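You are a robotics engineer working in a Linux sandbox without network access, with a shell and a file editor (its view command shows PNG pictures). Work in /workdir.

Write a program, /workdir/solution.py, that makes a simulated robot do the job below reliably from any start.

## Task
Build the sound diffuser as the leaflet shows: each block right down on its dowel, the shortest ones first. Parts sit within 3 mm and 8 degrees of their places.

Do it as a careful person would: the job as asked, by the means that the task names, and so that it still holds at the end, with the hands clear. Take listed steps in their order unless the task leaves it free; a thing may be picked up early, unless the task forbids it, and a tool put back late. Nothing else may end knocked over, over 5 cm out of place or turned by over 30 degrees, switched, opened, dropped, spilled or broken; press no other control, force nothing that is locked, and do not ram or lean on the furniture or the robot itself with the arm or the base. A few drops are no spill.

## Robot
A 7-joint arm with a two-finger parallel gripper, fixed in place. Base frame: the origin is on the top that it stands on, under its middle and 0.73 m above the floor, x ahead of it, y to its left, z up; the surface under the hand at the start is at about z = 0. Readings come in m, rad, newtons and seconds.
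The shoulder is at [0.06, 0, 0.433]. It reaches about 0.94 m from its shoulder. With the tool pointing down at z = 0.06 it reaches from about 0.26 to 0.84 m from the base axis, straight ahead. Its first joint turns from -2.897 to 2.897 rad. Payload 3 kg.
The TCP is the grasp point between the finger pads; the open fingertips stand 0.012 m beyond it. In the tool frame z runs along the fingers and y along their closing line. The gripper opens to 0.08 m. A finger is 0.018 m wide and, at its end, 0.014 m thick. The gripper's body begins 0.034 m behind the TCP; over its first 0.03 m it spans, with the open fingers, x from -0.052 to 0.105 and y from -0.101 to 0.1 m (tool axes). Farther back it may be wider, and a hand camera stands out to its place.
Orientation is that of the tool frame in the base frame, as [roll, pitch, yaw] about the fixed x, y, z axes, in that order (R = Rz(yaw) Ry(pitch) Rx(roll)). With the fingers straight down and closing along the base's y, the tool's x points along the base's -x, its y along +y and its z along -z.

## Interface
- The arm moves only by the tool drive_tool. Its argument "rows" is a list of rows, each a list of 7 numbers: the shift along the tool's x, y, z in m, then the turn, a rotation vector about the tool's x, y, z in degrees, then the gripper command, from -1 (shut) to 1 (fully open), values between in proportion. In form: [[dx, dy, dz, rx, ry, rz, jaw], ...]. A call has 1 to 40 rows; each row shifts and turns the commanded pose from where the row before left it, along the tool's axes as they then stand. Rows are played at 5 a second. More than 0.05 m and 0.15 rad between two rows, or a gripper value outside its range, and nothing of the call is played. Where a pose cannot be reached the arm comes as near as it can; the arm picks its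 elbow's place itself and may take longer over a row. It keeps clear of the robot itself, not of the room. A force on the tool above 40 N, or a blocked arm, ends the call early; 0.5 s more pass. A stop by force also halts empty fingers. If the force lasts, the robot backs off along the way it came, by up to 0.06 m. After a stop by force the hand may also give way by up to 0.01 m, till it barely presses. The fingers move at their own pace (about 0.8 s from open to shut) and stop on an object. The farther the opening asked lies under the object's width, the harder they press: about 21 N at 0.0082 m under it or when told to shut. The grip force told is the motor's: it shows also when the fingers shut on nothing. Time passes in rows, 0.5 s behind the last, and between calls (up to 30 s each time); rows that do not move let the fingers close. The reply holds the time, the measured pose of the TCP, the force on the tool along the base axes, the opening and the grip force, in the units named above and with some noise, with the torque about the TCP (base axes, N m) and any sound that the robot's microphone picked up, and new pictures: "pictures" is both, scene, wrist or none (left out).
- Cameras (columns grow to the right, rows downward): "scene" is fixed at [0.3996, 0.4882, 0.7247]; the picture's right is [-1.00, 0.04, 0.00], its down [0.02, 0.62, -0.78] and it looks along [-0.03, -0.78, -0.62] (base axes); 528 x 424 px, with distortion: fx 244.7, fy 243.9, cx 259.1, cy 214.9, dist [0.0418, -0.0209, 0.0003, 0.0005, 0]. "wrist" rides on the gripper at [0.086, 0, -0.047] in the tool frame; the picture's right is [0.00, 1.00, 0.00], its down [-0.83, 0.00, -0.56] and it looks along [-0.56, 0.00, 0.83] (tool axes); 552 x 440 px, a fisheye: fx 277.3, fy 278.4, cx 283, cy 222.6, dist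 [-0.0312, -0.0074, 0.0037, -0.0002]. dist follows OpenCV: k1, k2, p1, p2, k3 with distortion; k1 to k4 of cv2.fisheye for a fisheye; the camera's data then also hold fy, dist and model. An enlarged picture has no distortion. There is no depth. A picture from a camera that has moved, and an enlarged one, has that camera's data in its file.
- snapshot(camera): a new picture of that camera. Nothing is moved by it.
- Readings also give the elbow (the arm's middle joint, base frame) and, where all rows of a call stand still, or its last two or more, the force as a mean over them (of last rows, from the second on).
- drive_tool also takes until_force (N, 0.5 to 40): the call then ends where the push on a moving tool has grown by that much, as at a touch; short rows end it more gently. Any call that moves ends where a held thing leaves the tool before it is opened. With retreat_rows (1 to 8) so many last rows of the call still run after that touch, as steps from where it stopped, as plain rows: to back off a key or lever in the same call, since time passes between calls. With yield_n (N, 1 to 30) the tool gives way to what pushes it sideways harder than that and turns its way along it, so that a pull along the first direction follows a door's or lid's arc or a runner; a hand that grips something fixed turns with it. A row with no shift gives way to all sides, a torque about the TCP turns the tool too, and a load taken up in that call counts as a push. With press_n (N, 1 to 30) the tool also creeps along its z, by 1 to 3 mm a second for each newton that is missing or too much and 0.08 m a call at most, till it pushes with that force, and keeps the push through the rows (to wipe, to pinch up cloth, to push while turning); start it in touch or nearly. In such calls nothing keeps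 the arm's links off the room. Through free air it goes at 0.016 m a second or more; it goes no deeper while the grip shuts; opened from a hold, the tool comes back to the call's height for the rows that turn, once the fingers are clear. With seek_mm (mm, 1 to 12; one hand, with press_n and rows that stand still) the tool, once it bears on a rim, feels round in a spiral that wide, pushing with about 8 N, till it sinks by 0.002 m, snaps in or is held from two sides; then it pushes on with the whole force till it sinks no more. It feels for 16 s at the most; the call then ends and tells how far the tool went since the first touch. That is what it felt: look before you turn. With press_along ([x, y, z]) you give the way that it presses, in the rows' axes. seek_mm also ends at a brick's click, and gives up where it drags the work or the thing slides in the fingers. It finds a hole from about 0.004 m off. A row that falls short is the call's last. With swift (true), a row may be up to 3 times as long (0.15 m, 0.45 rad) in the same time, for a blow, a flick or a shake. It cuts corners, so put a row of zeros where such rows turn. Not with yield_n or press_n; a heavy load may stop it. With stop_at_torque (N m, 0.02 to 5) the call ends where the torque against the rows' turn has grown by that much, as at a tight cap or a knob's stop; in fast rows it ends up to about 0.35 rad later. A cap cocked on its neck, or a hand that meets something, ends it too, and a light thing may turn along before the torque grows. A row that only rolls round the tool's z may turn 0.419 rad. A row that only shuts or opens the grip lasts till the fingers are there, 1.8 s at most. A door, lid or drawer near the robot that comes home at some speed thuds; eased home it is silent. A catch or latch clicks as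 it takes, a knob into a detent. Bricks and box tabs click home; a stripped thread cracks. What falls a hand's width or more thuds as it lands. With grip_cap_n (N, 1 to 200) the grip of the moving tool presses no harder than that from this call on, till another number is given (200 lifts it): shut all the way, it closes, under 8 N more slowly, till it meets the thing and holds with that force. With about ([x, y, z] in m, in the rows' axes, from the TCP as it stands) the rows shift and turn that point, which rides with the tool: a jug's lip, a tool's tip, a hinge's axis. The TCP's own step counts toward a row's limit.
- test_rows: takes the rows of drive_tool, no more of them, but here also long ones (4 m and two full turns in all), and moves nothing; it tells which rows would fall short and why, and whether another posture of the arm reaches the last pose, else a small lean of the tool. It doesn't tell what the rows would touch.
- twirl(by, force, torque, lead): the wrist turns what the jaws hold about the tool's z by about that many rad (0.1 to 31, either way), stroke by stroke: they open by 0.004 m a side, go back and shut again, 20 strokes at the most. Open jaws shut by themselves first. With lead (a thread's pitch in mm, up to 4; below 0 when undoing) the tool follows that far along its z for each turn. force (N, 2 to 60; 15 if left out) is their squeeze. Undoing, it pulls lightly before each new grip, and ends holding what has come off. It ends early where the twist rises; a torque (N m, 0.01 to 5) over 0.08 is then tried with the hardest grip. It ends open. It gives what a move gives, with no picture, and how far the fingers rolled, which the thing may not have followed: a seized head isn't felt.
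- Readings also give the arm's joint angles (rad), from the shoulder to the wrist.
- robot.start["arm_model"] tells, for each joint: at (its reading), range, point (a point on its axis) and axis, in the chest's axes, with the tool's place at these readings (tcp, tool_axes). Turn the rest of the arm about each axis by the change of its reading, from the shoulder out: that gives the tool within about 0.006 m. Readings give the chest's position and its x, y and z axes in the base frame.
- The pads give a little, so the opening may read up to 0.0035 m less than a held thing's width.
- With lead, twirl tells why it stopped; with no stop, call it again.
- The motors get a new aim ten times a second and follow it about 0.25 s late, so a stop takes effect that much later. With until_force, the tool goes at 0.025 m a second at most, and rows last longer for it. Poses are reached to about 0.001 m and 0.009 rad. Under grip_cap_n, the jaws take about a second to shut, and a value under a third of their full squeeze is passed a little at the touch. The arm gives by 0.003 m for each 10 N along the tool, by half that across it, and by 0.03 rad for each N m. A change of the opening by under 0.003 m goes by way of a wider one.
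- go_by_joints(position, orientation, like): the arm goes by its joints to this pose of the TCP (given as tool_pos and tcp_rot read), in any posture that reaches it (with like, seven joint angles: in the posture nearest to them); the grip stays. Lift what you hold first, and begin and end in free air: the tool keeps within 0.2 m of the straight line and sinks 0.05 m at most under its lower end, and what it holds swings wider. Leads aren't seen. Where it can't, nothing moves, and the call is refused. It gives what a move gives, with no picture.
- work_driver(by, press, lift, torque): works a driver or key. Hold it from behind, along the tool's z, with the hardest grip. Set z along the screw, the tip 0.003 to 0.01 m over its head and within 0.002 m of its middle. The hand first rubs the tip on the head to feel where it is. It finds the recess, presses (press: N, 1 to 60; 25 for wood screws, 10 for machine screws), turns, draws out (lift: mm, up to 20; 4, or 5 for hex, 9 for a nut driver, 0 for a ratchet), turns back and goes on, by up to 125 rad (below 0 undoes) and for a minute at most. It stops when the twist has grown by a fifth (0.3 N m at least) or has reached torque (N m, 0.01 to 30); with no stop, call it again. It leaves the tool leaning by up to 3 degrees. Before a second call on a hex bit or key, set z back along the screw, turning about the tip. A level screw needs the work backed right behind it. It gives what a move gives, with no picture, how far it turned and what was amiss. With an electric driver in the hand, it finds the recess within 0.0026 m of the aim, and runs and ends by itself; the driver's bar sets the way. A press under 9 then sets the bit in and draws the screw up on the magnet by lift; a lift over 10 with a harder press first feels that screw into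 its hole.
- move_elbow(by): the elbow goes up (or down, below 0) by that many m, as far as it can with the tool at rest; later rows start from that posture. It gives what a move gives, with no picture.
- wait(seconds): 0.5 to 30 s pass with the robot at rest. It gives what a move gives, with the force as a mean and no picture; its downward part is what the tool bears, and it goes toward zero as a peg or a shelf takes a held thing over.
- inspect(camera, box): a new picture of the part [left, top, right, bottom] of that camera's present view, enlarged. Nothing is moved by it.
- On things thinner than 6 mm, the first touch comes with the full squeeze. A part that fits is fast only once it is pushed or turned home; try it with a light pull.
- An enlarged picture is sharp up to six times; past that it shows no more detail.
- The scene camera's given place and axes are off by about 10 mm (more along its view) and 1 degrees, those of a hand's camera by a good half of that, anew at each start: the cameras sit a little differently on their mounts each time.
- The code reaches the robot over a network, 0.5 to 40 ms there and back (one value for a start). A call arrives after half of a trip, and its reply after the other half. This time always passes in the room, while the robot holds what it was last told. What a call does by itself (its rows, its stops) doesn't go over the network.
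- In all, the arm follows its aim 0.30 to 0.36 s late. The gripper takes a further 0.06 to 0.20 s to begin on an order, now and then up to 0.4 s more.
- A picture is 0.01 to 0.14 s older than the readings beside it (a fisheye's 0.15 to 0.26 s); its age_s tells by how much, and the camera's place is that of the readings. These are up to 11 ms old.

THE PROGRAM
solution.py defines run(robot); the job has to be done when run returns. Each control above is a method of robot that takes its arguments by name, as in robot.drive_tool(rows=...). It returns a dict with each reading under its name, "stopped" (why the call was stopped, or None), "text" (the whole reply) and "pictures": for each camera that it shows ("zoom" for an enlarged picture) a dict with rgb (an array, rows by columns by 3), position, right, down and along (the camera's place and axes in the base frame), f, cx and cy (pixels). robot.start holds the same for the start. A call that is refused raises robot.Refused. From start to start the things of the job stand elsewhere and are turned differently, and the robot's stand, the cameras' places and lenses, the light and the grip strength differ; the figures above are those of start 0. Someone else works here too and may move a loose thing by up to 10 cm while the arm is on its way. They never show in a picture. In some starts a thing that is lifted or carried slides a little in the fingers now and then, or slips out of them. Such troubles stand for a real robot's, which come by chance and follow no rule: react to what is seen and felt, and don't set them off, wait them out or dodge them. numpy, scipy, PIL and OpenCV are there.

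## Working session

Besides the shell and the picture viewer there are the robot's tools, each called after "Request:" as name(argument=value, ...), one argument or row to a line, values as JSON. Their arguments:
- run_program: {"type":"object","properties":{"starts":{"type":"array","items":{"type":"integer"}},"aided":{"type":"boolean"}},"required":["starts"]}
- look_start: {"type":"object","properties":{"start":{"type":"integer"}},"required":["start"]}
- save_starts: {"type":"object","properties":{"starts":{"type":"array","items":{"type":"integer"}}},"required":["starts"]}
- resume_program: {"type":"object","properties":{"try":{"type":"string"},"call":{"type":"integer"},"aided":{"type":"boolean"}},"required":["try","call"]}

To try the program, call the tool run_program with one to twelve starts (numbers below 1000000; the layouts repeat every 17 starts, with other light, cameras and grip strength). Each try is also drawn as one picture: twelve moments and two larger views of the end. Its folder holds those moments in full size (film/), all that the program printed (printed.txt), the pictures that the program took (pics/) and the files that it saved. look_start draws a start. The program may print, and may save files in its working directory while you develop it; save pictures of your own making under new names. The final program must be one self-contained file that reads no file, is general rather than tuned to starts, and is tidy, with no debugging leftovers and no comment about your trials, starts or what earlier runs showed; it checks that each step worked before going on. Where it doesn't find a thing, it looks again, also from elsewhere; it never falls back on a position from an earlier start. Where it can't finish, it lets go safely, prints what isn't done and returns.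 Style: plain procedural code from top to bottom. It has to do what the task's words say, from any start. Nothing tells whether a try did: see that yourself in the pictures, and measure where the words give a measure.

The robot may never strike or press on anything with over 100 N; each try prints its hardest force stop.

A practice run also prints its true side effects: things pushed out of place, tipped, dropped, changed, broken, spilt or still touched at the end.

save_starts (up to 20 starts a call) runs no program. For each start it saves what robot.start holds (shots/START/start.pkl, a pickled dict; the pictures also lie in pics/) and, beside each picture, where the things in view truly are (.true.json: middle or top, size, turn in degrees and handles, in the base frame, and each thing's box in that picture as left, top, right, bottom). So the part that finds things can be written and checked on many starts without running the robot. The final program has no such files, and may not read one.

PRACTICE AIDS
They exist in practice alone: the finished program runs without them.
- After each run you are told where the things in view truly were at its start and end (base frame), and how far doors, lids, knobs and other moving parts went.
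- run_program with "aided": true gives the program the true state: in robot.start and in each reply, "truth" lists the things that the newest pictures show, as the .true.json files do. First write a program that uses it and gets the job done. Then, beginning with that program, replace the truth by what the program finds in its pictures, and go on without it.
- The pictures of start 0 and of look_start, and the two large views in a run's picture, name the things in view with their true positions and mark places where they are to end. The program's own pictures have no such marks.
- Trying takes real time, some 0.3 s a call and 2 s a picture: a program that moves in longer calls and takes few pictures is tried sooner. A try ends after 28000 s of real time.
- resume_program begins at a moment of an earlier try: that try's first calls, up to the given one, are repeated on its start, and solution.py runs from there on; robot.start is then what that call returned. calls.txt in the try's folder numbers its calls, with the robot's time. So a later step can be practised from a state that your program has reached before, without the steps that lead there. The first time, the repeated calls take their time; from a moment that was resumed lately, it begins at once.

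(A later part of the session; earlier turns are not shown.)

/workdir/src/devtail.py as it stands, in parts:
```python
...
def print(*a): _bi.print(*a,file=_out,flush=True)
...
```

Request:
run_program(
  starts=[11,12,14,16,19,20,21,24,25,30],
  aided=true,
)

```text
start 11: the program ran to its end; ended at 991 s after 591 calls; force stops 0; side effects: none; picture: runs/022_start11/film.png
truly, at the start (base frame, m): cream diffuser block middle [0.322, 0.075, 0.024], turned -132.0 degrees; cream diffuser block middle [0.272, 0.024, 0.024], turned -136.0 degrees; cream diffuser block middle [0.221, -0.027, 0.024], turned -138.0 degrees; teal diffuser block middle [0.371, 0.027, 0.037], turned -139.0 degrees; teal diffuser block middle [0.32, -0.024, 0.037], turned -130.0 degrees; teal diffuser block middle [0.269, -0.075, 0.037], turned -133.0 degrees; teal diffuser block middle [0.419, -0.021, 0.037], turned -137.0 degrees; orange diffuser block middle [-0.049, -0.297, 0.049], turned -132.0 degrees; orange diffuser block middle [0.001, -0.246, 0.049], turned -140.0 degrees; orange diffuser block middle [-0.052, -0.396, 0.049], turned -137.0 degrees; brown diffuser block middle [-0.001, -0.345, 0.062], turned -134.0 degrees; brown diffuser block middle [0.05, -0.294, 0.062], turned -137.0 degrees; brown diffuser block middle [-0.004, -0.444, 0.062], turned -137.0 degrees; brown diffuser block middle [0.047, -0.393, 0.062], turned -137.0 degrees; diffuser leaflet middle [0.46, -0.118, 0.148], turned -135.0 degrees; sliding door middle [0.325, -0.368, 0.311], slid to 0.97 (shut 0.0, open 0.97)
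truly, at the end (base frame, m): cream diffuser block middle [0.39, 0.246, 0.033], turned -45.0 degrees; cream diffuser block middle [0.276, 0.301, 0.033], turned -44.0 degrees; cream diffuser block middle [0.277, 0.245, 0.033], turned 136.0 degrees; teal diffuser block middle [0.362, 0.218, 0.046], turned -134.0 degrees; teal diffuser block middle [0.306, 0.217, 0.046], turned -134.0 degrees; teal diffuser block middle [0.221, 0.244, 0.046], turned -134.0 degrees; teal diffuser block middle [0.333, 0.302, 0.046], turned -45.0 degrees; orange diffuser block middle [0.362, 0.274, 0.058], turned 46.0 degrees; orange diffuser block middle [0.305, 0.274, 0.058], turned 46.0 degrees; orange diffuser block middle [0.249, 0.273, 0.058], turned -45.0 degrees; orange diffuser block middle [0.306, 0.16, 0.058], turned -44.0 degrees; brown diffuser block middle [0.334, 0.189, 0.071], turned 46.0 degrees; brown diffuser block middle [0.249, 0.216, 0.071], turned -44.0 degrees; brown diffuser block middle [0.305, 0.33, 0.071], turned 46.0 degrees; brown diffuser block middle [0.334, 0.246, 0.071], turned -44.0 degrees; diffuser back plate middle [0.305, 0.245, 0.017], turned -44.0 degrees
truly, parts that move: sliding door slides from 0 (shut) to 970 (open) mm: 970 at the start, 970 to 970 on the way, 970 at the end
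END #591 t=991 built 15 cpu 63

start 12: the program ran to its end; ended at 989 s after 598 calls; force stops 0; side effects: none; picture: runs/022_start12/film.png
truly, at the start (base frame, m): cream diffuser block middle [0.322, 0.075, 0.024], turned -132.0 degrees; cream diffuser block middle [0.272, 0.024, 0.024], turned -136.0 degrees; cream diffuser block middle [0.221, -0.027, 0.024], turned -138.0 degrees; teal diffuser block middle [0.371, 0.027, 0.037], turned -139.0 degrees; teal diffuser block middle [0.32, -0.024, 0.037], turned -130.0 degrees; teal diffuser block middle [0.269, -0.075, 0.037], turned -133.0 degrees; teal diffuser block middle [0.419, -0.021, 0.037], turned -137.0 degrees; orange diffuser block middle [-0.049, -0.297, 0.049], turned -132.0 degrees; orange diffuser block middle [0.001, -0.246, 0.049], turned -140.0 degrees; orange diffuser block middle [-0.052, -0.396, 0.049], turned -137.0 degrees; brown diffuser block middle [-0.001, -0.345, 0.062], turned -134.0 degrees; brown diffuser block middle [0.05, -0.294, 0.062], turned -137.0 degrees; brown diffuser block middle [-0.004, -0.444, 0.062], turned -137.0 degrees; brown diffuser block middle [0.047, -0.393, 0.062], turned -137.0 degrees; diffuser leaflet middle [0.46, -0.118, 0.148], turned -135.0 degrees; sliding door middle [0.325, -0.368, 0.311], slid to 0.97 (shut 0.0, open 0.97)
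truly, at the end (base frame, m): cream diffuser block middle [0.388, 0.246, 0.033], turned -134.0 degrees; cream diffuser block middle [0.275, 0.301, 0.033], turned -44.0 degrees; cream diffuser block middle [0.275, 0.244, 0.033], turned 136.0 degrees; teal diffuser block middle [0.361, 0.217, 0.046], turned -134.0 degrees; teal diffuser block middle [0.304, 0.216, 0.046], turned -134.0 degrees; teal diffuser block middle [0.219, 0.243, 0.046], turned -44.0 degrees; teal diffuser block middle [0.331, 0.301, 0.046], turned -44.0 degrees; orange diffuser block middle [0.36, 0.274, 0.058], turned 46.0 degrees; orange diffuser block middle [0.303, 0.273, 0.058], turned 46.0 degrees; orange diffuser block middle [0.247, 0.271, 0.058], turned -44.0 degrees; orange diffuser block middle [0.305, 0.16, 0.058], turned -44.0 degrees; brown diffuser block middle [0.333, 0.188, 0.071], turned 46.0 degrees; brown diffuser block middle [0.247, 0.215, 0.071], turned -44.0 degrees; brown diffuser block middle [0.302, 0.329, 0.071], turned 46.0 degrees; brown diffuser block middle [0.332, 0.245, 0.071], turned -44.0 degrees; diffuser back plate middle [0.304, 0.244, 0.017], turned -44.0 degrees
truly, parts that move: sliding door slides from 0 (shut) to 970 (open) mm: 970 at the start, 970 to 970 on the way, 970 at the end
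END #598 t=989 built 15 cpu 61

start 14: the program ran to its end; ended at 985 s after 586 calls; force stops 0; side effects: none; picture: runs/022_start14/film.png
truly, at the start (base frame, m): cream diffuser block middle [0.322, 0.075, 0.024], turned -132.0 degrees; cream diffuser block middle [0.272, 0.024, 0.024], turned -136.0 degrees; cream diffuser block middle [0.221, -0.027, 0.024], turned -138.0 degrees; teal diffuser block middle [0.371, 0.027, 0.037], turned -139.0 degrees; teal diffuser block middle [0.32, -0.024, 0.037], turned -130.0 degrees; teal diffuser block middle [0.269, -0.075, 0.037], turned -133.0 degrees; teal diffuser block middle [0.419, -0.021, 0.037], turned -137.0 degrees; orange diffuser block middle [-0.049, -0.297, 0.049], turned -132.0 degrees; orange diffuser block middle [0.001, -0.246, 0.049], turned -140.0 degrees; orange diffuser block middle [-0.052, -0.396, 0.049], turned -137.0 degrees; brown diffuser block middle [-0.001, -0.345, 0.062], turned -134.0 degrees; brown diffuser block middle [0.05, -0.294, 0.062], turned -137.0 degrees; brown diffuser block middle [-0.004, -0.444, 0.062], turned -137.0 degrees; brown diffuser block middle [0.047, -0.393, 0.062], turned -137.0 degrees; sliding door middle [0.325, -0.368, 0.311], slid to 0.97 (shut 0.0, open 0.97); diffuser back plate middle [0.159, -0.185, 0.026], turned -135.0 degrees
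truly, at the end (base frame, m): cream diffuser block middle [0.382, 0.252, 0.033], turned -45.0 degrees; cream diffuser block middle [0.27, 0.311, 0.033], turned -45.0 degrees; cream diffuser block middle [0.269, 0.254, 0.033], turned 134.0 degrees; teal diffuser block middle [0.354, 0.225, 0.046], turned -136.0 degrees; teal diffuser block middle [0.297, 0.226, 0.046], turned -136.0 degrees; teal diffuser block middle [0.213, 0.255, 0.046], turned -45.0 degrees; teal diffuser block middle [0.327, 0.31, 0.046], turned -136.0 degrees; orange diffuser block middle [0.354, 0.281, 0.058], turned 44.0 degrees; orange diffuser block middle [0.298, 0.282, 0.058], turned 45.0 degrees; orange diffuser block middle [0.241, 0.283, 0.058], turned -46.0 degrees; orange diffuser block middle [0.296, 0.169, 0.058], turned -46.0 degrees; brown diffuser block middle [0.325, 0.197, 0.071], turned 44.0 degrees; brown diffuser block middle [0.24, 0.226, 0.071], turned -45.0 degrees; brown diffuser block middle [0.299, 0.339, 0.071], turned 45.0 degrees; brown diffuser block middle [0.326, 0.254, 0.071], turned 44.0 degrees; diffuser back plate middle [0.297, 0.254, 0.017], turned -46.0 degrees
truly, parts that move: sliding door slides from 0 (shut) to 970 (open) mm: 970 at the start, 970 to 970 on the way, 970 at the end
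END #586 t=985 built 15 cpu 63

start 16: the program ran to its end; ended at 909 s after 570 calls; force stops 0; side effects: none; picture: runs/022_start16/film.png
truly, at the start (base frame, m): cream diffuser block middle [0.322, 0.075, 0.024], turned -132.0 degrees; cream diffuser block middle [0.272, 0.024, 0.024], turned -136.0 degrees; cream diffuser block middle [0.221, -0.027, 0.024], turned -138.0 degrees; teal diffuser block middle [0.371, 0.027, 0.037], turned -139.0 degrees; teal diffuser block middle [0.32, -0.024, 0.037], turned -130.0 degrees; teal diffuser block middle [0.269, -0.075, 0.037], turned -133.0 degrees; teal diffuser block middle [0.419, -0.021, 0.037], turned -137.0 degrees; orange diffuser block middle [-0.049, -0.297, 0.049], turned -132.0 degrees; orange diffuser block middle [0.001, -0.246, 0.049], turned -140.0 degrees; orange diffuser block middle [-0.052, -0.396, 0.049], turned -137.0 degrees; brown diffuser block middle [-0.001, -0.345, 0.062], turned -134.0 degrees; brown diffuser block middle [0.049, -0.294, 0.062], turned -137.0 degrees; brown diffuser block middle [-0.004, -0.444, 0.062], turned -137.0 degrees; brown diffuser block middle [0.047, -0.393, 0.062], turned -137.0 degrees; sliding door middle [0.324, -0.368, 0.311], slid to 0.97 (shut 0.0, open 0.97); diffuser leaflet middle [0.46, -0.118, 0.148], turned -135.0 degrees
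truly, at the end (base frame, m): cream diffuser block middle [0.388, 0.245, 0.033], turned -135.0 degrees; cream diffuser block middle [0.275, 0.3, 0.033], turned -45.0 degrees; cream diffuser block middle [0.275, 0.244, 0.033], turned 135.0 degrees; teal diffuser block middle [0.36, 0.217, 0.046], turned -135.0 degrees; teal diffuser block middle [0.304, 0.216, 0.046], turned -134.0 degrees; teal diffuser block middle [0.219, 0.243, 0.046], turned -45.0 degrees; teal diffuser block middle [0.331, 0.301, 0.046], turned -44.0 degrees; orange diffuser block middle [0.359, 0.273, 0.058], turned 45.0 degrees; orange diffuser block middle [0.303, 0.273, 0.058], turned -44.0 degrees; orange diffuser block middle [0.247, 0.272, 0.058], turned -44.0 degrees; orange diffuser block middle [0.305, 0.159, 0.058], turned -45.0 degrees; brown diffuser block middle [0.333, 0.188, 0.071], turned 46.0 degrees; brown diffuser block middle [0.247, 0.216, 0.071], turned -44.0 degrees; brown diffuser block middle [0.303, 0.329, 0.071], turned 46.0 degrees; brown diffuser block middle [0.332, 0.245, 0.071], turned -44.0 degrees; diffuser back plate middle [0.303, 0.244, 0.017], turned -44.0 degrees
truly, parts that move: sliding door slides from 0 (shut) to 970 (open) mm: 970 at the start, 970 to 970 on the way, 970 at the end
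END #570 t=910 built 15 cpu 62

start 19: the program ran to its end; ended at 936 s after 569 calls; force stops 0; side effects: none; picture: runs/022_start19/film.png
truly, at the start (base frame, m): cream diffuser block middle [0.322, 0.075, 0.024], turned -132.0 degrees; cream diffuser block middle [0.272, 0.024, 0.024], turned -136.0 degrees; cream diffuser block middle [0.221, -0.027, 0.024], turned -138.0 degrees; teal diffuser block middle [0.398, 0.043, 0.037], turned 138.0 degrees; teal diffuser block middle [0.32, -0.024, 0.037], turned -130.0 degrees; teal diffuser block middle [0.269, -0.075, 0.037], turned -133.0 degrees; teal diffuser block middle [0.445, 0.006, 0.037], turned -112.0 degrees; orange diffuser block middle [-0.049, -0.297, 0.049], turned -132.0 degrees; orange diffuser block middle [0.001, -0.246, 0.049], turned -140.0 degrees; orange diffuser block middle [-0.052, -0.396, 0.049], turned -137.0 degrees; brown diffuser block middle [-0.001, -0.345, 0.062], turned -134.0 degrees; brown diffuser block middle [0.049, -0.294, 0.062], turned -137.0 degrees; brown diffuser block middle [-0.021, -0.451, 0.062], turned -171.0 degrees; brown diffuser block middle [0.047, -0.393, 0.062], turned -137.0 degrees; diffuser leaflet middle [0.46, -0.118, 0.148], turned -135.0 degrees; sliding door middle [0.324, -0.368, 0.311], slid to 0.97 (shut 0.0, open 0.97)
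truly, at the end (base frame, m): cream diffuser block middle [0.388, 0.246, 0.033], turned -134.0 degrees; cream diffuser block middle [0.275, 0.301, 0.033], turned -44.0 degrees; cream diffuser block middle [0.275, 0.245, 0.033], turned 137.0 degrees; teal diffuser block middle [0.331, 0.302, 0.046], turned -134.0 degrees; teal diffuser block middle [0.304, 0.217, 0.046], turned -134.0 degrees; teal diffuser block middle [0.219, 0.244, 0.046], turned -44.0 degrees; teal diffuser block middle [0.361, 0.217, 0.046], turned -44.0 degrees; orange diffuser block middle [0.36, 0.274, 0.058], turned 46.0 degrees; orange diffuser block middle [0.303, 0.273, 0.058], turned 46.0 degrees; orange diffuser block middle [0.247, 0.273, 0.058], turned -44.0 degrees; orange diffuser block middle [0.305, 0.16, 0.058], turned -44.0 degrees; brown diffuser block middle [0.333, 0.188, 0.071], turned 46.0 degrees; brown diffuser block middle [0.247, 0.216, 0.071], turned -44.0 degrees; brown diffuser block middle [0.303, 0.33, 0.071], turned -44.0 degrees; brown diffuser block middle [0.332, 0.245, 0.071], turned -44.0 degrees; diffuser back plate middle [0.304, 0.245, 0.017], turned -44.0 degrees
truly, parts that move: sliding door slides from 0 (shut) to 970 (open) mm: 970 at the start, 970 to 970 on the way, 970 at the end
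END #569 t=936 built 15 cpu 59

start 20: the program ran to its end; ended at 991 s after 602 calls; force stops 0; side effects: none; picture: runs/022_start20/film.png
truly, at the start (base frame, m): cream diffuser block middle [0.322, 0.075, 0.024], turned -132.0 degrees; cream diffuser block middle [0.272, 0.024, 0.024], turned -136.0 degrees; cream diffuser block middle [0.221, -0.027, 0.024], turned -138.0 degrees; teal diffuser block middle [0.356, 0.016, 0.037], turned 138.0 degrees; teal diffuser block middle [0.32, -0.024, 0.037], turned -130.0 degrees; teal diffuser block middle [0.269, -0.075, 0.037], turned -133.0 degrees; teal diffuser block middle [0.419, -0.021, 0.037], turned -137.0 degrees; orange diffuser block middle [-0.049, -0.297, 0.049], turned -132.0 degrees; orange diffuser block middle [0.001, -0.246, 0.049], turned -140.0 degrees; orange diffuser block middle [-0.052, -0.396, 0.049], turned -137.0 degrees; brown diffuser block middle [-0.001, -0.345, 0.062], turned -134.0 degrees; brown diffuser block middle [0.05, -0.294, 0.062], turned -137.0 degrees; brown diffuser block middle [-0.004, -0.444, 0.062], turned -137.0 degrees; brown diffuser block middle [0.047, -0.393, 0.062], turned -137.0 degrees; diffuser leaflet middle [0.46, -0.118, 0.148], turned -135.0 degrees; sliding door middle [0.325, -0.368, 0.311], slid to 0.97 (shut 0.0, open 0.97)
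truly, at the end (base frame, m): cream diffuser block middle [0.384, 0.252, 0.033], turned -45.0 degrees; cream diffuser block middle [0.27, 0.307, 0.033], turned -44.0 degrees; cream diffuser block middle [0.27, 0.251, 0.033], turned 136.0 degrees; teal diffuser block middle [0.355, 0.223, 0.046], turned 135.0 degrees; teal diffuser block middle [0.299, 0.223, 0.046], turned -134.0 degrees; teal diffuser block middle [0.214, 0.25, 0.046], turned -45.0 degrees; teal diffuser block middle [0.327, 0.308, 0.046], turned -44.0 degrees; orange diffuser block middle [0.355, 0.28, 0.058], turned 46.0 degrees; orange diffuser block middle [0.298, 0.279, 0.058], turned 46.0 degrees; orange diffuser block middle [0.242, 0.279, 0.058], turned -45.0 degrees; orange diffuser block middle [0.299, 0.166, 0.058], turned -44.0 degrees; brown diffuser block middle [0.327, 0.194, 0.071], turned 46.0 degrees; brown diffuser block middle [0.243, 0.222, 0.071], turned -44.0 degrees; brown diffuser block middle [0.298, 0.335, 0.071], turned 46.0 degrees; brown diffuser block middle [0.327, 0.251, 0.071], turned 45.0 degrees; diffuser back plate middle [0.299, 0.251, 0.017], turned -45.0 degrees
truly, parts that move: sliding door slides from 0 (shut) to 970 (open) mm: 970 at the start, 970 to 970 on the way, 970 at the end
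END #602 t=991 built 15 cpu 66

start 21: the program ran to its end; ended at 943 s after 578 calls; force stops 0; side effects: none; picture: runs/022_start21/film.png
truly, at the start (base frame, m): cream diffuser block middle [0.322, 0.075, 0.024], turned -132.0 degrees; cream diffuser block middle [0.272, 0.024, 0.024], turned -136.0 degrees; cream diffuser block middle [0.221, -0.027, 0.024], turned -138.0 degrees; teal diffuser block middle [0.371, 0.027, 0.037], turned -139.0 degrees; teal diffuser block middle [0.332, -0.028, 0.037], turned -8.0 degrees; teal diffuser block middle [0.269, -0.075, 0.037], turned -133.0 degrees; teal diffuser block middle [0.419, -0.021, 0.037], turned -137.0 degrees; orange diffuser block middle [-0.049, -0.297, 0.049], turned -132.0 degrees; orange diffuser block middle [0.001, -0.246, 0.049], turned -140.0 degrees; orange diffuser block middle [-0.052, -0.396, 0.049], turned -137.0 degrees; brown diffuser block middle [-0.001, -0.345, 0.062], turned -134.0 degrees; brown diffuser block middle [0.05, -0.294, 0.062], turned -137.0 degrees; brown diffuser block middle [-0.004, -0.444, 0.062], turned -137.0 degrees; brown diffuser block middle [0.047, -0.393, 0.062], turned -137.0 degrees; sliding door middle [0.325, -0.368, 0.311], slid to 0.97 (shut 0.0, open 0.97); diffuser back plate middle [0.159, -0.185, 0.026], turned -135.0 degrees
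truly, at the end (base frame, m): cream diffuser block middle [0.389, 0.246, 0.033], turned -135.0 degrees; cream diffuser block middle [0.276, 0.303, 0.033], turned -44.0 degrees; cream diffuser block middle [0.276, 0.246, 0.033], turned 135.0 degrees; teal diffuser block middle [0.361, 0.218, 0.046], turned -135.0 degrees; teal diffuser block middle [0.304, 0.218, 0.046], turned 45.0 degrees; teal diffuser block middle [0.219, 0.247, 0.046], turned -45.0 degrees; teal diffuser block middle [0.332, 0.303, 0.046], turned -45.0 degrees; orange diffuser block middle [0.361, 0.274, 0.058], turned 45.0 degrees; orange diffuser block middle [0.304, 0.275, 0.058], turned 45.0 degrees; orange diffuser block middle [0.248, 0.275, 0.058], turned -45.0 degrees; orange diffuser block middle [0.304, 0.162, 0.058], turned -45.0 degrees; brown diffuser block middle [0.333, 0.189, 0.071], turned 45.0 degrees; brown diffuser block middle [0.248, 0.218, 0.071], turned -45.0 degrees; brown diffuser block middle [0.304, 0.331, 0.071], turned 45.0 degrees; brown diffuser block middle [0.333, 0.246, 0.071], turned 45.0 degrees; diffuser back plate middle [0.304, 0.246, 0.017], turned -45.0 degrees
truly, parts that move: sliding door slides from 0 (shut) to 970 (open) mm: 970 at the start, 970 to 970 on the way, 970 at the end
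END #578 t=943 built 15 cpu 60

start 24: the program ran to its end; ended at 989 s after 594 calls; force stops 0; side effects: none; picture: runs/022_start24/film.png
truly, at the start (base frame, m): cream diffuser block middle [0.322, 0.075, 0.024], turned -132.0 degrees; cream diffuser block middle [0.272, 0.024, 0.024], turned -136.0 degrees; cream diffuser block middle [0.221, -0.027, 0.024], turned -138.0 degrees; teal diffuser block middle [0.371, 0.027, 0.037], turned -139.0 degrees; teal diffuser block middle [0.32, -0.024, 0.037], turned -130.0 degrees; teal diffuser block middle [0.269, -0.075, 0.037], turned -133.0 degrees; teal diffuser block middle [0.419, -0.021, 0.037], turned -137.0 degrees; orange diffuser block middle [-0.049, -0.297, 0.049], turned -132.0 degrees; orange diffuser block middle [0.001, -0.246, 0.049], turned -140.0 degrees; orange diffuser block middle [-0.052, -0.396, 0.049], turned -137.0 degrees; brown diffuser block middle [-0.001, -0.345, 0.062], turned -134.0 degrees; brown diffuser block middle [0.049, -0.294, 0.062], turned -137.0 degrees; brown diffuser block middle [-0.059, -0.472, 0.062], turned -27.0 degrees; brown diffuser block middle [0.047, -0.393, 0.062], turned -137.0 degrees; diffuser leaflet middle [0.46, -0.118, 0.148], turned -135.0 degrees; sliding door middle [0.324, -0.368, 0.311], slid to 0.97 (shut 0.0, open 0.97)
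truly, at the end (base frame, m): cream diffuser block middle [0.302, 0.331, 0.033], turned -135.0 degrees; cream diffuser block middle [0.246, 0.217, 0.033], turned -45.0 degrees; cream diffuser block middle [0.302, 0.218, 0.033], turned -134.0 degrees; teal diffuser block middle [0.33, 0.303, 0.046], turned -44.0 degrees; teal diffuser block middle [0.33, 0.247, 0.046], turned -135.0 degrees; teal diffuser block middle [0.302, 0.162, 0.046], turned -45.0 degrees; teal diffuser block middle [0.245, 0.274, 0.046], turned -44.0 degrees; orange diffuser block middle [0.273, 0.303, 0.058], turned 45.0 degrees; orange diffuser block middle [0.274, 0.19, 0.058], turned -45.0 degrees; orange diffuser block middle [0.386, 0.247, 0.058], turned -45.0 degrees; orange diffuser block middle [0.274, 0.246, 0.058], turned -45.0 degrees; brown diffuser block middle [0.358, 0.275, 0.071], turned -45.0 degrees; brown diffuser block middle [0.33, 0.19, 0.071], turned -45.0 degrees; brown diffuser block middle [0.217, 0.246, 0.071], turned 136.0 degrees; brown diffuser block middle [0.302, 0.275, 0.071], turned 45.0 degrees; diffuser back plate middle [0.302, 0.246, 0.017], turned 45.0 degrees
truly, parts that move: sliding door slides from 0 (shut) to 970 (open) mm: 970 at the start, 970 to 970 on the way, 970 at the end
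END #594 t=989 built 15 cpu 64

start 25: the program ran to its end; ended at 933 s after 578 calls; force stops 0; side effects: none; picture: runs/022_start25/film.png
truly, at the start (base frame, m): cream diffuser block middle [0.322, 0.075, 0.024], turned -132.0 degrees; cream diffuser block middle [0.272, 0.024, 0.024], turned -136.0 degrees; cream diffuser block middle [0.221, -0.027, 0.024], turned -138.0 degrees; teal diffuser block middle [0.371, 0.027, 0.037], turned -139.0 degrees; teal diffuser block middle [0.339, -0.024, 0.037], turned 21.0 degrees; teal diffuser block middle [0.269, -0.075, 0.037], turned -133.0 degrees; teal diffuser block middle [0.429, 0.003, 0.037], turned 113.0 degrees; orange diffuser block middle [-0.049, -0.297, 0.049], turned -132.0 degrees; orange diffuser block middle [0.001, -0.246, 0.049], turned -140.0 degrees; orange diffuser block middle [-0.052, -0.396, 0.049], turned -137.0 degrees; brown diffuser block middle [-0.001, -0.345, 0.062], turned -134.0 degrees; brown diffuser block middle [0.05, -0.294, 0.062], turned -137.0 degrees; brown diffuser block middle [-0.004, -0.444, 0.062], turned -137.0 degrees; brown diffuser block middle [0.047, -0.393, 0.062], turned -137.0 degrees; sliding door middle [0.325, -0.368, 0.311], slid to 0.97 (shut 0.0, open 0.97); diffuser back plate middle [0.159, -0.185, 0.026], turned -135.0 degrees
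truly, at the end (base frame, m): cream diffuser block middle [0.391, 0.246, 0.033], turned -134.0 degrees; cream diffuser block middle [0.277, 0.301, 0.033], turned -44.0 degrees; cream diffuser block middle [0.279, 0.244, 0.033], turned 136.0 degrees; teal diffuser block middle [0.363, 0.217, 0.046], turned -135.0 degrees; teal diffuser block middle [0.307, 0.217, 0.046], turned 136.0 degrees; teal diffuser block middle [0.222, 0.243, 0.046], turned -45.0 degrees; teal diffuser block middle [0.334, 0.302, 0.046], turned 136.0 degrees; orange diffuser block middle [0.362, 0.274, 0.058], turned 46.0 degrees; orange diffuser block middle [0.306, 0.273, 0.058], turned 46.0 degrees; orange diffuser block middle [0.25, 0.273, 0.058], turned -44.0 degrees; orange diffuser block middle [0.308, 0.16, 0.058], turned -44.0 degrees; brown diffuser block middle [0.335, 0.189, 0.071], turned 46.0 degrees; brown diffuser block middle [0.25, 0.216, 0.071], turned -44.0 degrees; brown diffuser block middle [0.305, 0.329, 0.071], turned 46.0 degrees; brown diffuser block middle [0.335, 0.245, 0.071], turned -44.0 degrees; diffuser back plate middle [0.307, 0.245, 0.017], turned -44.0 degrees
truly, parts that move: sliding door slides from 0 (shut) to 970 (open) mm: 970 at the start, 970 to 970 on the way, 970 at the end
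END #578 t=933 built 15 cpu 61

start 30: the program ran to its end; ended at 941 s after 577 calls; force stops 0; side effects: none; picture: runs/022_start30/film.png
truly, at the start (base frame, m): cream diffuser block middle [0.322, 0.075, 0.024], turned -132.0 degrees; cream diffuser block middle [0.272, 0.024, 0.024], turned -136.0 degrees; cream diffuser block middle [0.221, -0.027, 0.024], turned -138.0 degrees; teal diffuser block middle [0.371, 0.027, 0.037], turned -139.0 degrees; teal diffuser block middle [0.32, -0.024, 0.037], turned -130.0 degrees; teal diffuser block middle [0.269, -0.075, 0.037], turned -133.0 degrees; teal diffuser block middle [0.419, -0.021, 0.037], turned -137.0 degrees; orange diffuser block middle [-0.049, -0.297, 0.049], turned -132.0 degrees; orange diffuser block middle [0.001, -0.246, 0.049], turned -140.0 degrees; orange diffuser block middle [-0.052, -0.396, 0.049], turned -137.0 degrees; brown diffuser block middle [-0.001, -0.345, 0.062], turned -134.0 degrees; brown diffuser block middle [0.049, -0.294, 0.062], turned -137.0 degrees; brown diffuser block middle [-0.004, -0.444, 0.062], turned -137.0 degrees; brown diffuser block middle [0.047, -0.393, 0.062], turned -137.0 degrees; sliding door middle [0.324, -0.368, 0.311], slid to 0.97 (shut 0.0, open 0.97); diffuser leaflet middle [0.46, -0.118, 0.148], turned -135.0 degrees
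truly, at the end (base frame, m): cream diffuser block middle [0.389, 0.248, 0.033], turned -135.0 degrees; cream diffuser block middle [0.275, 0.304, 0.033], turned -45.0 degrees; cream diffuser block middle [0.276, 0.248, 0.033], turned 136.0 degrees; teal diffuser block middle [0.36, 0.22, 0.046], turned -135.0 degrees; teal diffuser block middle [0.304, 0.22, 0.046], turned -134.0 degrees; teal diffuser block middle [0.219, 0.248, 0.046], turned -45.0 degrees; teal diffuser block middle [0.332, 0.305, 0.046], turned -134.0 degrees; orange diffuser block middle [0.36, 0.277, 0.058], turned 45.0 degrees; orange diffuser block middle [0.303, 0.276, 0.058], turned 45.0 degrees; orange diffuser block middle [0.248, 0.276, 0.058], turned -45.0 degrees; orange diffuser block middle [0.305, 0.163, 0.058], turned -45.0 degrees; brown diffuser block middle [0.332, 0.192, 0.071], turned 45.0 degrees; brown diffuser block middle [0.248, 0.219, 0.071], turned 46.0 degrees; brown diffuser block middle [0.303, 0.332, 0.071], turned 45.0 degrees; brown diffuser block middle [0.332, 0.248, 0.071], turned 45.0 degrees; diffuser back plate middle [0.304, 0.248, 0.017], turned -45.0 degrees
truly, parts that move: sliding door slides from 0 (shut) to 970 (open) mm: 970 at the start, 970 to 970 on the way, 970 at the end
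END #577 t=941 built 15 cpu 61
```

```bash
cd /workdir; for s in 11 12 14 16 19 20 21 24 25 30; do echo == $s; grep -n -i -E "setback|refus|SEEK|PRESS|STOCK|forget|ROUGH|lowered False|posture off" runs/022_start$s/dev.txt | cut -c1-200; done; grep -h offs runs/022_start11/dev.txt; python - <<'E'
import glob,re,numpy as np
o=[];a=[]
for f in glob.glob('/workdir/runs/022_*/dev.txt'):
    for l in open(f):
        if l.startswith('  offs'):
            st=[tuple(map(float,re.split('[:/]',x))) for x in l.split()[1:]]
            m=[s for s in st if 15<=s[0]<=19]
            if m:o.append(m[-1][1]);a.append(m[-1][2])
print(len(o),np.percentile(o,[50,90,99,100]),np.percentile(a,[50,90,99,100]))
E
```

```text
== 11
85:Setback: the teal part slipped out of the fingers.
87:#252 t=407 STOCK 15 [('teal', [0.271, -0.075, 0.036], 'up 1.00 agrees 0.73', 'err [ 0.3 -0.2 -0.5] yaw 0.1 tilt 0/0.0')]
== 12
159:Setback: the brown part slipped out of the fingers.
161:#482 t=780 STOCK 15 [('brown', [0.046, -0.393, 0.062], 'up 1.00 agrees 0.70', 'err [-0.2  0.3 -0.5] yaw 0.3 tilt 0/0.0')]
== 14
10:  forget cream [0.322, 0.075, 0.024]
11:Setback: a block is no longer where it was.
13:#93 t=152 STOCK 15 [('cream', [0.376, 0.118, 0.024], 'up 1.00 agrees 0.79', 'err [0.3 0.8 0. ] yaw 0.2 tilt 0/0.0')]
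119:  #345 PRESS z=0.1122 [-1.9, 0.0, 9.1] t=2.3 moved [ 0.3 -0.1  0. ]
122:  #347 SEEK z=0.0969 [1.9, -5.5, 5.4] t=18.5 moved [ -1.2   0.8 -14.9]
== 16
== 19
17:  #99 PRESS z=0.0465 [-0.8, 0.0, 1.9] t=2.3 moved [  0.2  -0.4 -15.1]
== 20
6:Setback: the plate part slipped out of the fingers.
7:#74 t=121 STOCK 15 [('plate', [0.276, 0.19, 0.038], 'up 0.97 agrees 0.80', 'err [0.1 0.3 0.6] yaw 0.1 tilt 14/14.2')]
122:  lowered False above 30.0 entry 80 off [0.03 0.02]
== 21
115:  lowered False above 55.5 entry 80 off [0.66 0.65]
== 24
110:Setback: the orange part slipped out of the fingers.
111:#316 t=525 STOCK 15 [('orange', [-0.051, -0.396, 0.049], 'up 1.00 agrees 0.82', 'err [-0.2  0.6  0. ] yaw -0.5 tilt 0/0.0')]
== 25
89:  #246 PRESS z=0.0832 [-0.6, -0.8, 6.5] t=2.2 moved [ 0.3  0.5 -0.2]
92:  #248 SEEK z=0.0686 [-0.5, -0.3, 0.3] t=5.1 moved [ -1.7   0.6 -14.8]
== 30
53:  #176 PRESS z=0.0649 [-3.6, -3.9, 17.1] t=2.3 moved [  0.7   1.1 -13.1]
  offs 22:0.3/0.2 17:0.8/0.3 1:0.8/0.3
  offs 22:0.4/0.1 17:0.5/0.4 1:0.6/0.2
  offs 37:0.1/0.3 33:0.2/0.3 24:0.4/0.4 17:0.2/0.4 1:0.6/0.3
  offs 37:0.4/0.2 32:0.3/0.5 25:1.0/0.3 17:0.6/0.2 1:0.1/0.2
  offs 37:0.3/0.1 32:1.1/0.1 25:0.4/0.4 17:0.9/0.2 1:0.9/0.2
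  offs 62:0.2/0.5 57:0.4/0.3 48:0.4/0.3 37:0.4/0.3 26:0.7/0.4 18:0.4/0.3 1:0.2/0.1
  offs 37:1.2/0.1 32:0.8/0.1 24:0.7/0.1 17:0.1/0.5 1:0.4/0.1
  offs 62:0.6/0.3 57:0.4/0.1 47:0.9/0.1 37:0.5/0.1 27:0.7/0.1 17:0.6/0.3 1:0.5/0.2
  offs 87:0.9/0.4 82:0.7/0.3 70:0.5/0.4 56:0.1/0.5 43:0.2/0.3 30:0.5/0.4 17:0.6/0.5 1:0.7/0.1
  offs 86:0.2/0.2 83:0.2/0.2 68:0.2/0.3 56:0.3/0.2 44:0.2/0.4 30:0.5/0.2 17:0.3/0.2 1:0.4/0.4
  offs 63:0.3/0.4 56:0.2/0.4 47:0.1/0.4 38:0.6/0.1 27:0.1/0.1 17:0.4/0.3 1:0.5/0.3
  offs 87:0.5/0.3 83:0.6/0.3 69:0.5/0.5 56:0.7/0.5 43:0.2/0.3 30:0.3/0.3 17:0.4/0.3 1:0.4/0.3
  offs 87:0.8/0.1 82:0.1/0.1 70:0.1/0.1 55:0.4/0.3 43:0.6/0.3 30:1.0/0.4 17:0.4/0.2 1:0.1/0.2
  offs 113:0.6/0.3 106:0.4/0.3 95:0.5/0.3 81:0.4/0.5 68:0.4/0.3 56:0.6/0.3 42:0.4/0.6 30:0.2/0.3 17:0.2/0.3 1:0.3/0.3
  offs 87:0.6/0.4 82:0.6/0.5 69:0.9/0.5 56:0.5/0.2 43:1.3/0.3 30:0.4/0.3 17:0.1/0.4 1:0.1/0.4
150 [0.6   1.2   1.653 2.5  ] [0.3   0.5   0.551 0.6  ]
```

```bash
cd /workdir; sed -n '112,130p' runs/022_start20/dev.txt | cut -c1-200; echo; sed -n '105,123p' runs/022_start21/dev.txt | cut -c1-200; echo;  sed -n '110,126p' runs/022_start14/dev.txt | cut -c1-200; echo; sed -n '1,14p' runs/022_start20/dev.txt | cut -c1-200
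```

```text
#313 t=514 PICK  orange [-0.049, -0.297, 0.049] head 138 lean 0 w 38/58 rise 0.05 cost 1.2 [-1.9  0.2  0.   2.9  0.   0.  -1.2]
  hole {1: [1.0]} up 1.00
  before grip err [-0.3  0.1  0. ] yaw -0.2 tilt 0/0.0 agrees 0.79
  in hand [ 0.16 -0.09 39.7 ] w 0.0374
#325 t=536 SEAT (1, 1)
  route 8
  held [ 0.66 -0.02 38.69] agrees 0.79 err [ 0.7 -0.6  1.2] yaw 0.3 tilt 0/0.5
  plate [298.56 250.71] -43.99 agrees 0.73 of 287 err [-0.4 -0.3  1. ] yaw 0.0 tilt 0/0.0
  #352 drive_tool z=0.1267 w=0.0374 F=[0.2, -0.4, -0.7]: stopped in row 4: touch 
  offs 87:0.6/0.4 82:0.2/0.3 70:1.0/0.4 55:0.6/0.3 43:1.0/0.3 31:0.9/0.3 30:0.0/0.5
  lowered False above 30.0 entry 80 off [0.03 0.02]
  held [ 0.62 -0.02 38.75] agrees 0.85 err [ 0.5 -0.4  0.4] yaw 0.0 tilt 0/0.2
  plate [298.41 250.92] -44.08 agrees 0.74 of 274 err [-0.6 -0.1  1. ] yaw -0.1 tilt 0/0.0
  #363 drive_tool z=0.0976 w=0.0374 F=[-0.7, 0.4, 1.2]: stopped in row 21: touch 
  offs 87:0.9/0.3 83:0.5/0.4 69:0.0/0.5 55:0.5/0.3 44:0.4/0.3 29:0.4/0.5 17:0.4/0.4 1:1.0/0.3
  lowered True above 0.9 entry 80 off [ 0.84 -0.57]
  let go #363 t=594 bottom 18.9
  plate [298.33 250.68] -44.01 agrees 0.72 of 253 err [-0.7 -0.3  1. ] yaw -0.0 tilt 0/0.0
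#367 t=599 PICK  orange [0.001, -0.246, 0.049] head 130 lean 10 w 38/58 rise 0.05 cost 2.2 [-1.8  0.1 -0.1  3.  -0.9  0.2 -0.2]

#291 t=467 PICK  orange [-0.05, -0.297, 0.049] head 137 lean 0 w 38/58 rise 0.05 cost 1.2 [-1.9  0.2  0.   2.9  0.   0.  -1.2]
  hole {1: [0.98]} up 1.00
  before grip err [-0.5  0.   0. ] yaw -0.1 tilt 0/0.0 agrees 0.89
  in hand [ 0.94  0.25 38.1 ] w 0.0378
#303 t=488 SEAT (1, 1)
  route 8
  held [ 0.64  0.37 37.32] agrees 0.91 err [ 0.9 -0.8  0.7] yaw -0.3 tilt 0/0.4
  plate [304.37 246.34] -45.04 agrees 0.75 of 272 err [0.4 0.3 1. ] yaw -0.0 tilt 0/0.0
  #328 drive_tool z=0.1508 w=0.0378 F=[0.4, 0.0, 1.8]: stopped in row 4: touch 
  offs 87:0.9/0.4 83:0.3/0.5 68:0.6/0.4 57:1.3/0.5 55:0.9/0.5
  lowered False above 55.5 entry 80 off [0.66 0.65]
  held [ 0.67  0.38 37.3 ] agrees 0.93 err [-0.1 -0.2  1.2] yaw -0.3 tilt 1/0.4
  plate [304.16 246.21] -45.05 agrees 0.78 of 267 err [0.2 0.2 1. ] yaw -0.1 tilt 0/0.0
  #339 drive_tool z=0.0961 w=0.0378 F=[0.4, -0.3, 0.3]: stopped in row 19: touch 
  offs 87:0.6/0.5 82:0.8/0.4 69:0.4/0.4 56:0.8/0.3 42:0.5/0.5 30:0.7/0.4 17:0.5/0.4 1:0.3/0.1
  lowered True above 0.8 entry 80 off [ 0.27 -0.  ]
  let go #339 t=545 bottom 18.8
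  plate [304.14 246.3 ] -44.97 agrees 0.80 of 256 err [0.1 0.3 1. ] yaw 0.0 tilt 0/0.0
#343 t=550 PICK  orange [0.001, -0.246, 0.049] head 130 lean 10 w 38/58 rise 0.05 cost 2.2 [-1.8  0.1 -0.1  3.  -0.9  0.2 -0.2]

  plate [298.6  252.02] -45.27 agrees 0.72 of 244 err [-0.4  0.   1. ] yaw -0.3 tilt 0/0.0
#306 t=499 PICK  orange [-0.05, -0.297, 0.049] head 138 lean 0 w 38/58 rise 0.05 cost 1.2 [-1.9  0.2  0.   2.9  0.   0.  -1.2]
  hole {1: [1.01]} up 1.00
  before grip err [-0.4  0.2  0. ] yaw -0.3 tilt 0/0.0 agrees 0.89
  in hand [ 0.1   0.94 39.4 ] w 0.0376
#318 t=520 SEAT (1, 1)
  held [ 0.48  0.55 38.43] agrees 0.91 err [ 0.7 -0.5  0.8] yaw -0.1 tilt 1/0.5
  plate [298.79 252.49] -44.85 agrees 0.75 of 252 err [-0.2  0.5  1. ] yaw 0.2 tilt 0/0.0
  #344 drive_tool z=0.1122 w=0.0376 F=[-0.1, 0.3, -0.3]: stopped in row 4: touch 
  #345 PRESS z=0.1122 [-1.9, 0.0, 9.1] t=2.3 moved [ 0.3 -0.1  0. ]
  #346 drive_tool z=0.1118 w=0.0376 F=[-0.3, -0.4, -0.3]: stopped in row 4: touch 
  #347 drive_tool z=0.0969 w=0.0376 F=[1.9, -5.5, 5.4]:  [('the tool went since the first touch', [-0.0014, 0.0018, -0.0002])]
  #347 SEEK z=0.0969 [1.9, -5.5, 5.4] t=18.5 moved [ -1.2   0.8 -14.9]
  offs 87:0.7/0.4 82:0.7/0.2 69:0.2/0.2 55:0.6/0.3 43:0.8/0.3 30:1.4/0.3 18:1.5/0.3 16:1.3/0.2 15:0.7/0.3
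  lowered True above 0.5 entry 80 off [-1.6   1.37]
  let go #347 t=581 bottom 18.5
  plate [297.02 253.46] -45.69 agrees 0.79 of 232 err [0.  0.5 1. ] yaw 0.3 tilt 0/0.0

#39 t=53 SURVEY 15 blocks; mount [ 6.44 -1.55  8.52] [-0.35  0.69  0.35] min agrees 0.55
  plate [ 159.21 -184.66] -134.86 agrees 0.78 of 167 err [0.2 0.3 1. ] yaw 0.1 tilt 0/0.0
  before grip err [0.2 0.3 1. ] yaw 0.1 tilt 0/0.0 agrees 0.78
#52 t=90 SET DOWN [0.297, 0.252, 0.018]
  #64 go_by_joints z=0.0916 w=0.0139 F=[-0.2, 0.5, -0.5]: the held thing left the tool; the commanded pose is now the measured one 
Setback: the plate part slipped out of the fingers.
#74 t=121 STOCK 15 [('plate', [0.276, 0.19, 0.038], 'up 0.97 agrees 0.80', 'err [0.1 0.3 0.6] yaw 0.1 tilt 14/14.2')]
  plate [276.   189.98] -12.02 agrees 0.90 of 178 err [-0.  -0.   0.9] yaw -0.0 tilt 14/14.0
  before grip err [-0.  -0.   0.9] yaw -0.0 tilt 14/14.0 agrees 0.90
#84 t=152 SET DOWN [0.297, 0.252, 0.018]
  #91 drive_tool z=0.0366 w=0.0641 F=[-0.6, 0.6, -3.1]: stopped in row 13: touch 
  let go #91 t=161 bottom 2.0
  plate [297.91 249.49] -44.54 agrees 0.87 of 766 err [-0.1  0.5  1. ] yaw 0.5 tilt 0/0.0
#105 t=182 mount [ 5.7  -1.53  8.07] [-0.38  0.95  0.09]
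```

```bash
cd /workdir; cat src/p2.py
```

```text
# ---------------------------------------------------------------- the hand camera

def tool_pose(reading=None):
    reading = reading or S["reading"]
    return np.array(reading["tool_pos"]), Rotation.from_euler("xyz", reading["tcp_rot"]).as_matrix()


def learn_camera(start):
    """Where the camera is said to sit in the tool frame."""
    picture, (p, R) = start["pictures"]["wrist"], tool_pose(start)
    axes = Rotation.from_matrix([picture["right"], picture["down"], picture["along"]]).as_matrix()
    S["camera"] = (np.array(picture["position"]) - p) @ R, axes @ R


def make_view(picture, reading):
    rgb, (p, R) = np.asarray(picture["rgb"], np.float32), tool_pose(reading)
    return {"rgb": rgb, "light": (rgb / 255) ** 2.2, "smooth": cv2.GaussianBlur(rgb, (0, 0), 0.7),
            "place": p + R @ S["camera"][0], "axes": S["camera"][1] @ R.T, "dist": picture["dist"],
            "focal": np.array([picture["f"], picture["fy"]]), "middle": np.array([picture["cx"], picture["cy"]]),
            "hand": placed(hand_boxes(reading["gripper_width"])[:5], p, R)}


def camera_pose(view):
    """The camera's place and axes, corrected for how it really sits on its mount."""
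    return view["place"] + S["mount"][:3] @ view["axes"], turn(-S["mount"][3:]) @ view["axes"]


def project(view, points):
    eye, axes = camera_pose(view)
    local = (points - eye) @ axes.T
    radius = np.hypot(local[..., 0], local[..., 1]) + 1e-12
    angle = np.arctan2(radius, local[..., 2])
    bent = angle * np.polyval([*view["dist"][::-1], 1], np.minimum(angle, 1.5) ** 2)
    return local[..., :2] * (bent / radius)[..., None] * view["focal"] + view["middle"]


def in_picture(view, pixels):
    size = np.array(view["rgb"].shape[1::-1])
    return ((pixels > 6) & (pixels < size - 7)).all(-1) & (np.linalg.norm(pixels / size - 0.5, axis=-1) < 0.56)


def sample(image, pixels):
    """Values of an image between its pixels; pixels has two leading axes."""
    return cv2.remap(image, pixels.astype(np.float32), None, cv2.INTER_LINEAR, borderMode=cv2.BORDER_REPLICATE)


def shades(view, things, skip=None):
    """Everything that can hide a point in this view."""
    others = [grown(solid(thing), 0.0012) for thing in things if thing is not skip]
    hand = grown(view["hand"], -0.001 if skip and "in hand" in skip else 0.003)
    return np.concatenate([hand, grown(STAND[:2], 0.004), *others])


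# ---------------------------------------------------------------- fitting things to their edges

def outline(thing, eye):
    """A thing's edge points in base axes, about its origin; for the plate also the sides of its free dowels."""
    edges = edge_points(thing["kind"], S.get("dot")) @ thing["R"].T
    if thing["kind"] != "plate":
        return edges
    up, sides = thing["R"][:, 2], []
    for cell in np.ndindex(4, 4):
        if cell != S["dot"] and cell not in S["built"]:
            foot = thing["R"] @ cell_place(cell)
            aside = unit(np.cross(up, eye - thing["p"] - foot)) * DOWEL_WIDTH / 2
            sides += [[foot + sign * aside + up * height, up, up, up] for sign in (1, -1) for height in (0.004, 0.008)]
    return np.concatenate([edges, np.reshape(sides, (-1, 4, 3))])


@lru_cache
def edge_points(kind, dot):
    """Points on a thing's edges: place, direction, and the normals of the two faces that meet there."""
    middle, half = body_boxes(kind)[0, [0, 4]]
    rows = []
    if kind == "leaflet":
        middle, half = np.zeros(3), np.array([MAP_SIDE, MAP_SIDE, 0]) / 2
    if kind in HEIGHT:
        half = half - BEVEL
    for along in range(3):
        first, second = np.eye(3)[[(along + 1) % 3, (along + 2) % 3]]
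        count = int(half[along] / 0.003)
        for a, b in ((1, 1), (1, -1), (-1, 1), (-1, -1)):
            for step in (np.arange(count) - (count - 1) / 2) * 0.0055:
                point = middle + half * (a * first + b * second) + step * np.eye(3)[along]
                rows.append([point, np.eye(3)[along], a * first, b * second])
    if kind == "plate":
        for angle in np.linspace(0, 2 * np.pi, 32, endpoint=False):
            out = turn(Z * angle)
            rows.append([cell_place(dot) + DOT_RADIUS * out[:, 0], out[:, 1], Z, Z])
    return np.array(rows)


def match_edges(view, thing, things, reach):
    """For each edge point in sight: its place, the pixels it moves per metre, its miss in pixels, a weight.

    With a long reach only a block's silhouette counts, where its colour ends."""
    eye, _ = camera_pose(view)
    edges = outline(thing, eye)
    points = edges[:, 0] + thing["p"]
    facing = np.einsum("nij,nj->ni", edges[:, 2:], unit(eye - points))
    pixels = project(view, points)
    by_colour = reach >= 8 and thing["kind"] in HEIGHT
    keep = (facing.max(1) > 0.12) & in_picture(view, pixels) & (facing.min(1) < (0.05 if by_colour else 2))
    if keep.sum() >= 4:
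        keep[keep] = ~crosses(eye, points[keep], shades(view, things, thing))
    if keep.sum() < 4:
        return np.zeros((0, 8))
    points, pixels, edges, facing = points[keep], pixels[keep], edges[keep], facing[keep]
    slopes = (project(view, points[:, None] + np.eye(3) * 1e-5) - pixels[:, None]) / 1e-5
    along = unit(np.einsum("ni,nij->nj", edges[:, 1], slopes))
    across = along[:, ::-1] * [1, -1]
    across *= np.sign(((pixels - project(view, thing["p"])) * across).sum(1, keepdims=True))
    pace = 1.0 if by_colour else 0.5
    steps = np.arange(-reach - 3 * pace, reach + 3.1 * pace, pace)
    line = pixels[:, None] + steps[:, None] * across[:, None]
    image = colour_shares(view)[thing["kind"]] if by_colour else view["light"]
    profile = sum(sample(image, line + side * along[:, None]) for side in (-1.5, -0.5, 0.5, 1.5)) / 4
    if by_colour:
        change, level = (profile[:, :-3] - profile[:, 3:]).clip(0), 2.0
    else:
        change = np.linalg.norm(profile[:, 3:] - profile[:, :-3], axis=-1)
        level = 0.012 + (profile[:, 3:] + profile[:, :-3]).mean(-1)[:, 1:-1]
    steps = (steps[3:] + steps[:-3])[1:-1] / 2
    before, here, after = change[:, :-2], change[:, 1:-1], change[:, 2:]
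    merit = here / level * (here >= before) * (here > after) * np.exp(-0.7 * (steps / reach) ** 2)
    best = np.arange(len(points)), merit.argmax(1)
    bend = np.minimum(before[best] + after[best] - 2 * here[best], -1e-6)
    miss = steps[best[1]] + pace * np.clip(0.5 * (before[best] - after[best]) / bend, -0.5, 0.5)
    weight = np.clip(merit[best] / 0.25, 0, 1) ** 2 * (0.3 + 0.7 * (np.abs(facing).min(1) > 0.12))
    return np.column_stack([points, np.einsum("nij,nj->ni", slopes, across), miss, weight])


def built_on(plate):
    """The built blocks, where they would be with the plate in a given pose."""
    return [{"kind": kind, "p": plate["p"] + plate["R"] @ (cell_place(cell) + Z * HEIGHT[kind] / 2), "R": plate["R"]}
            for cell, kind in S["built"].items()]


def match_work(view, plate, things, reach):
    """Like match_edges, for the plate and the blocks built on it as one body."""
    parts = [plate, *built_on(plate)]
    things = [thing for thing in things if thing["kind"] != "plate" and "cell" not in thing] + parts
    return np.concatenate([match_edges(view, part, things, reach) for part in parts])


def match_dot(view, plate, things, reach):
    """Like match_edges, for the middle of the plate's white dot, which is found from far off."""
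    middle = plate["p"] + plate["R"] @ cell_place(S["dot"])
    steps = np.arange(-45, 46) * 0.001
    points = middle + np.dstack([*np.meshgrid(steps, steps), np.zeros((91, 91))])
    pixels = project(view, points)
    rim = points[30:61:5, 30:61:5]
    if not in_picture(view, pixels[45, 45]) or crosses(camera_pose(view)[0], rim, shades(view, things, plate)).any():
        return np.zeros((0, 8))
    disc = np.hypot(*np.meshgrid(steps[25:66], steps[25:66])) < DOT_RADIUS
    likeness = cv2.matchTemplate(sample(view["rgb"], pixels).min(-1), np.float32(disc), cv2.TM_CCOEFF_NORMED)
    _, best, _, (column, row) = cv2.minMaxLoc(likeness)
    here = project(view, middle)
    slopes = (project(view, middle + np.eye(3) * 1e-5) - here).T / 1e-5
    return np.column_stack([[middle] * 2, slopes, pixels[row + 20, column + 20] - here, [3.0 * (best > 0.75)] * 2])


# The ways in which a thing may be shifted and turned by a fit, each scaled by how far it is likely to be off.
FREE = np.diag([0.01, 0.01, 0.01, 0.3, 0.3, 0.3])
FLAT = FREE[[0, 1, 5]]


def fit(views, movers, things, reaches=(4, 3, 2, 2), ways=FLAT, calibrate=False, match=match_edges):
    """Shifts the movers, and with calibrate also the camera on its mount, till edges and pictures agree."""
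    starts = 6 + len(ways) * np.arange(len(movers) + 1)
    spread = np.array([0.005] * 3 + [0.01] * 3)
    for reach in reaches:
        slopes, misses, weights, owners = [], [], [], []
        for view in views:
            eye, axes = camera_pose(view)
            for index, thing in enumerate(movers):
                found = match(view, thing, things, reach)
                points, slope = found[:, :3], found[:, 3:6]
                rows = np.zeros((len(found), starts[-1]))
                twist = np.hstack([slope, np.cross(points - thing["p"], slope)])
                rows[:, starts[index]:starts[index + 1]] = twist @ ways.T
                if calibrate:
                    rows[:, :6] = -np.hstack([slope @ axes.T, np.cross(points - eye, slope) @ axes.T]) * spread
                slopes.append(rows)
                misses.append(found[:, 6])
                weights.append(found[:, 7])
                owners.append(np.full(len(found), index))
        slopes, misses, weights, owners = (np.concatenate(part) for part in (slopes, misses, weights, owners))
        change, pull = np.zeros(starts[-1]), np.zeros(starts[-1])
        pull[:6] = -S["mount"] / spread * calibrate
        for scale in np.geomspace(reach, max(reach / 5, 0.4), 6):
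            trust = weights / (1 + ((misses - slopes @ change) / scale) ** 2) ** 2
            normal = slopes.T @ (slopes * trust[:, None]) + np.eye(starts[-1])
            change = np.linalg.solve(normal, slopes.T @ (trust * misses) + pull)
        S["mount"] = S["mount"] + change[:6] * spread
        for index, thing in enumerate(movers):
            twist = change[starts[index]:starts[index + 1]] @ ways
            thing["p"], thing["R"] = thing["p"] + twist[:3], turn(twist[3:]) @ thing["R"]
            mine = owners == index
            close = np.abs(misses - slopes @ change)[mine] < 0.8
            thing["seen"] = int(mine.sum())
            thing["agrees"] = float((close * np.sqrt(weights[mine])).sum() / max(mine.sum(), 1))
```

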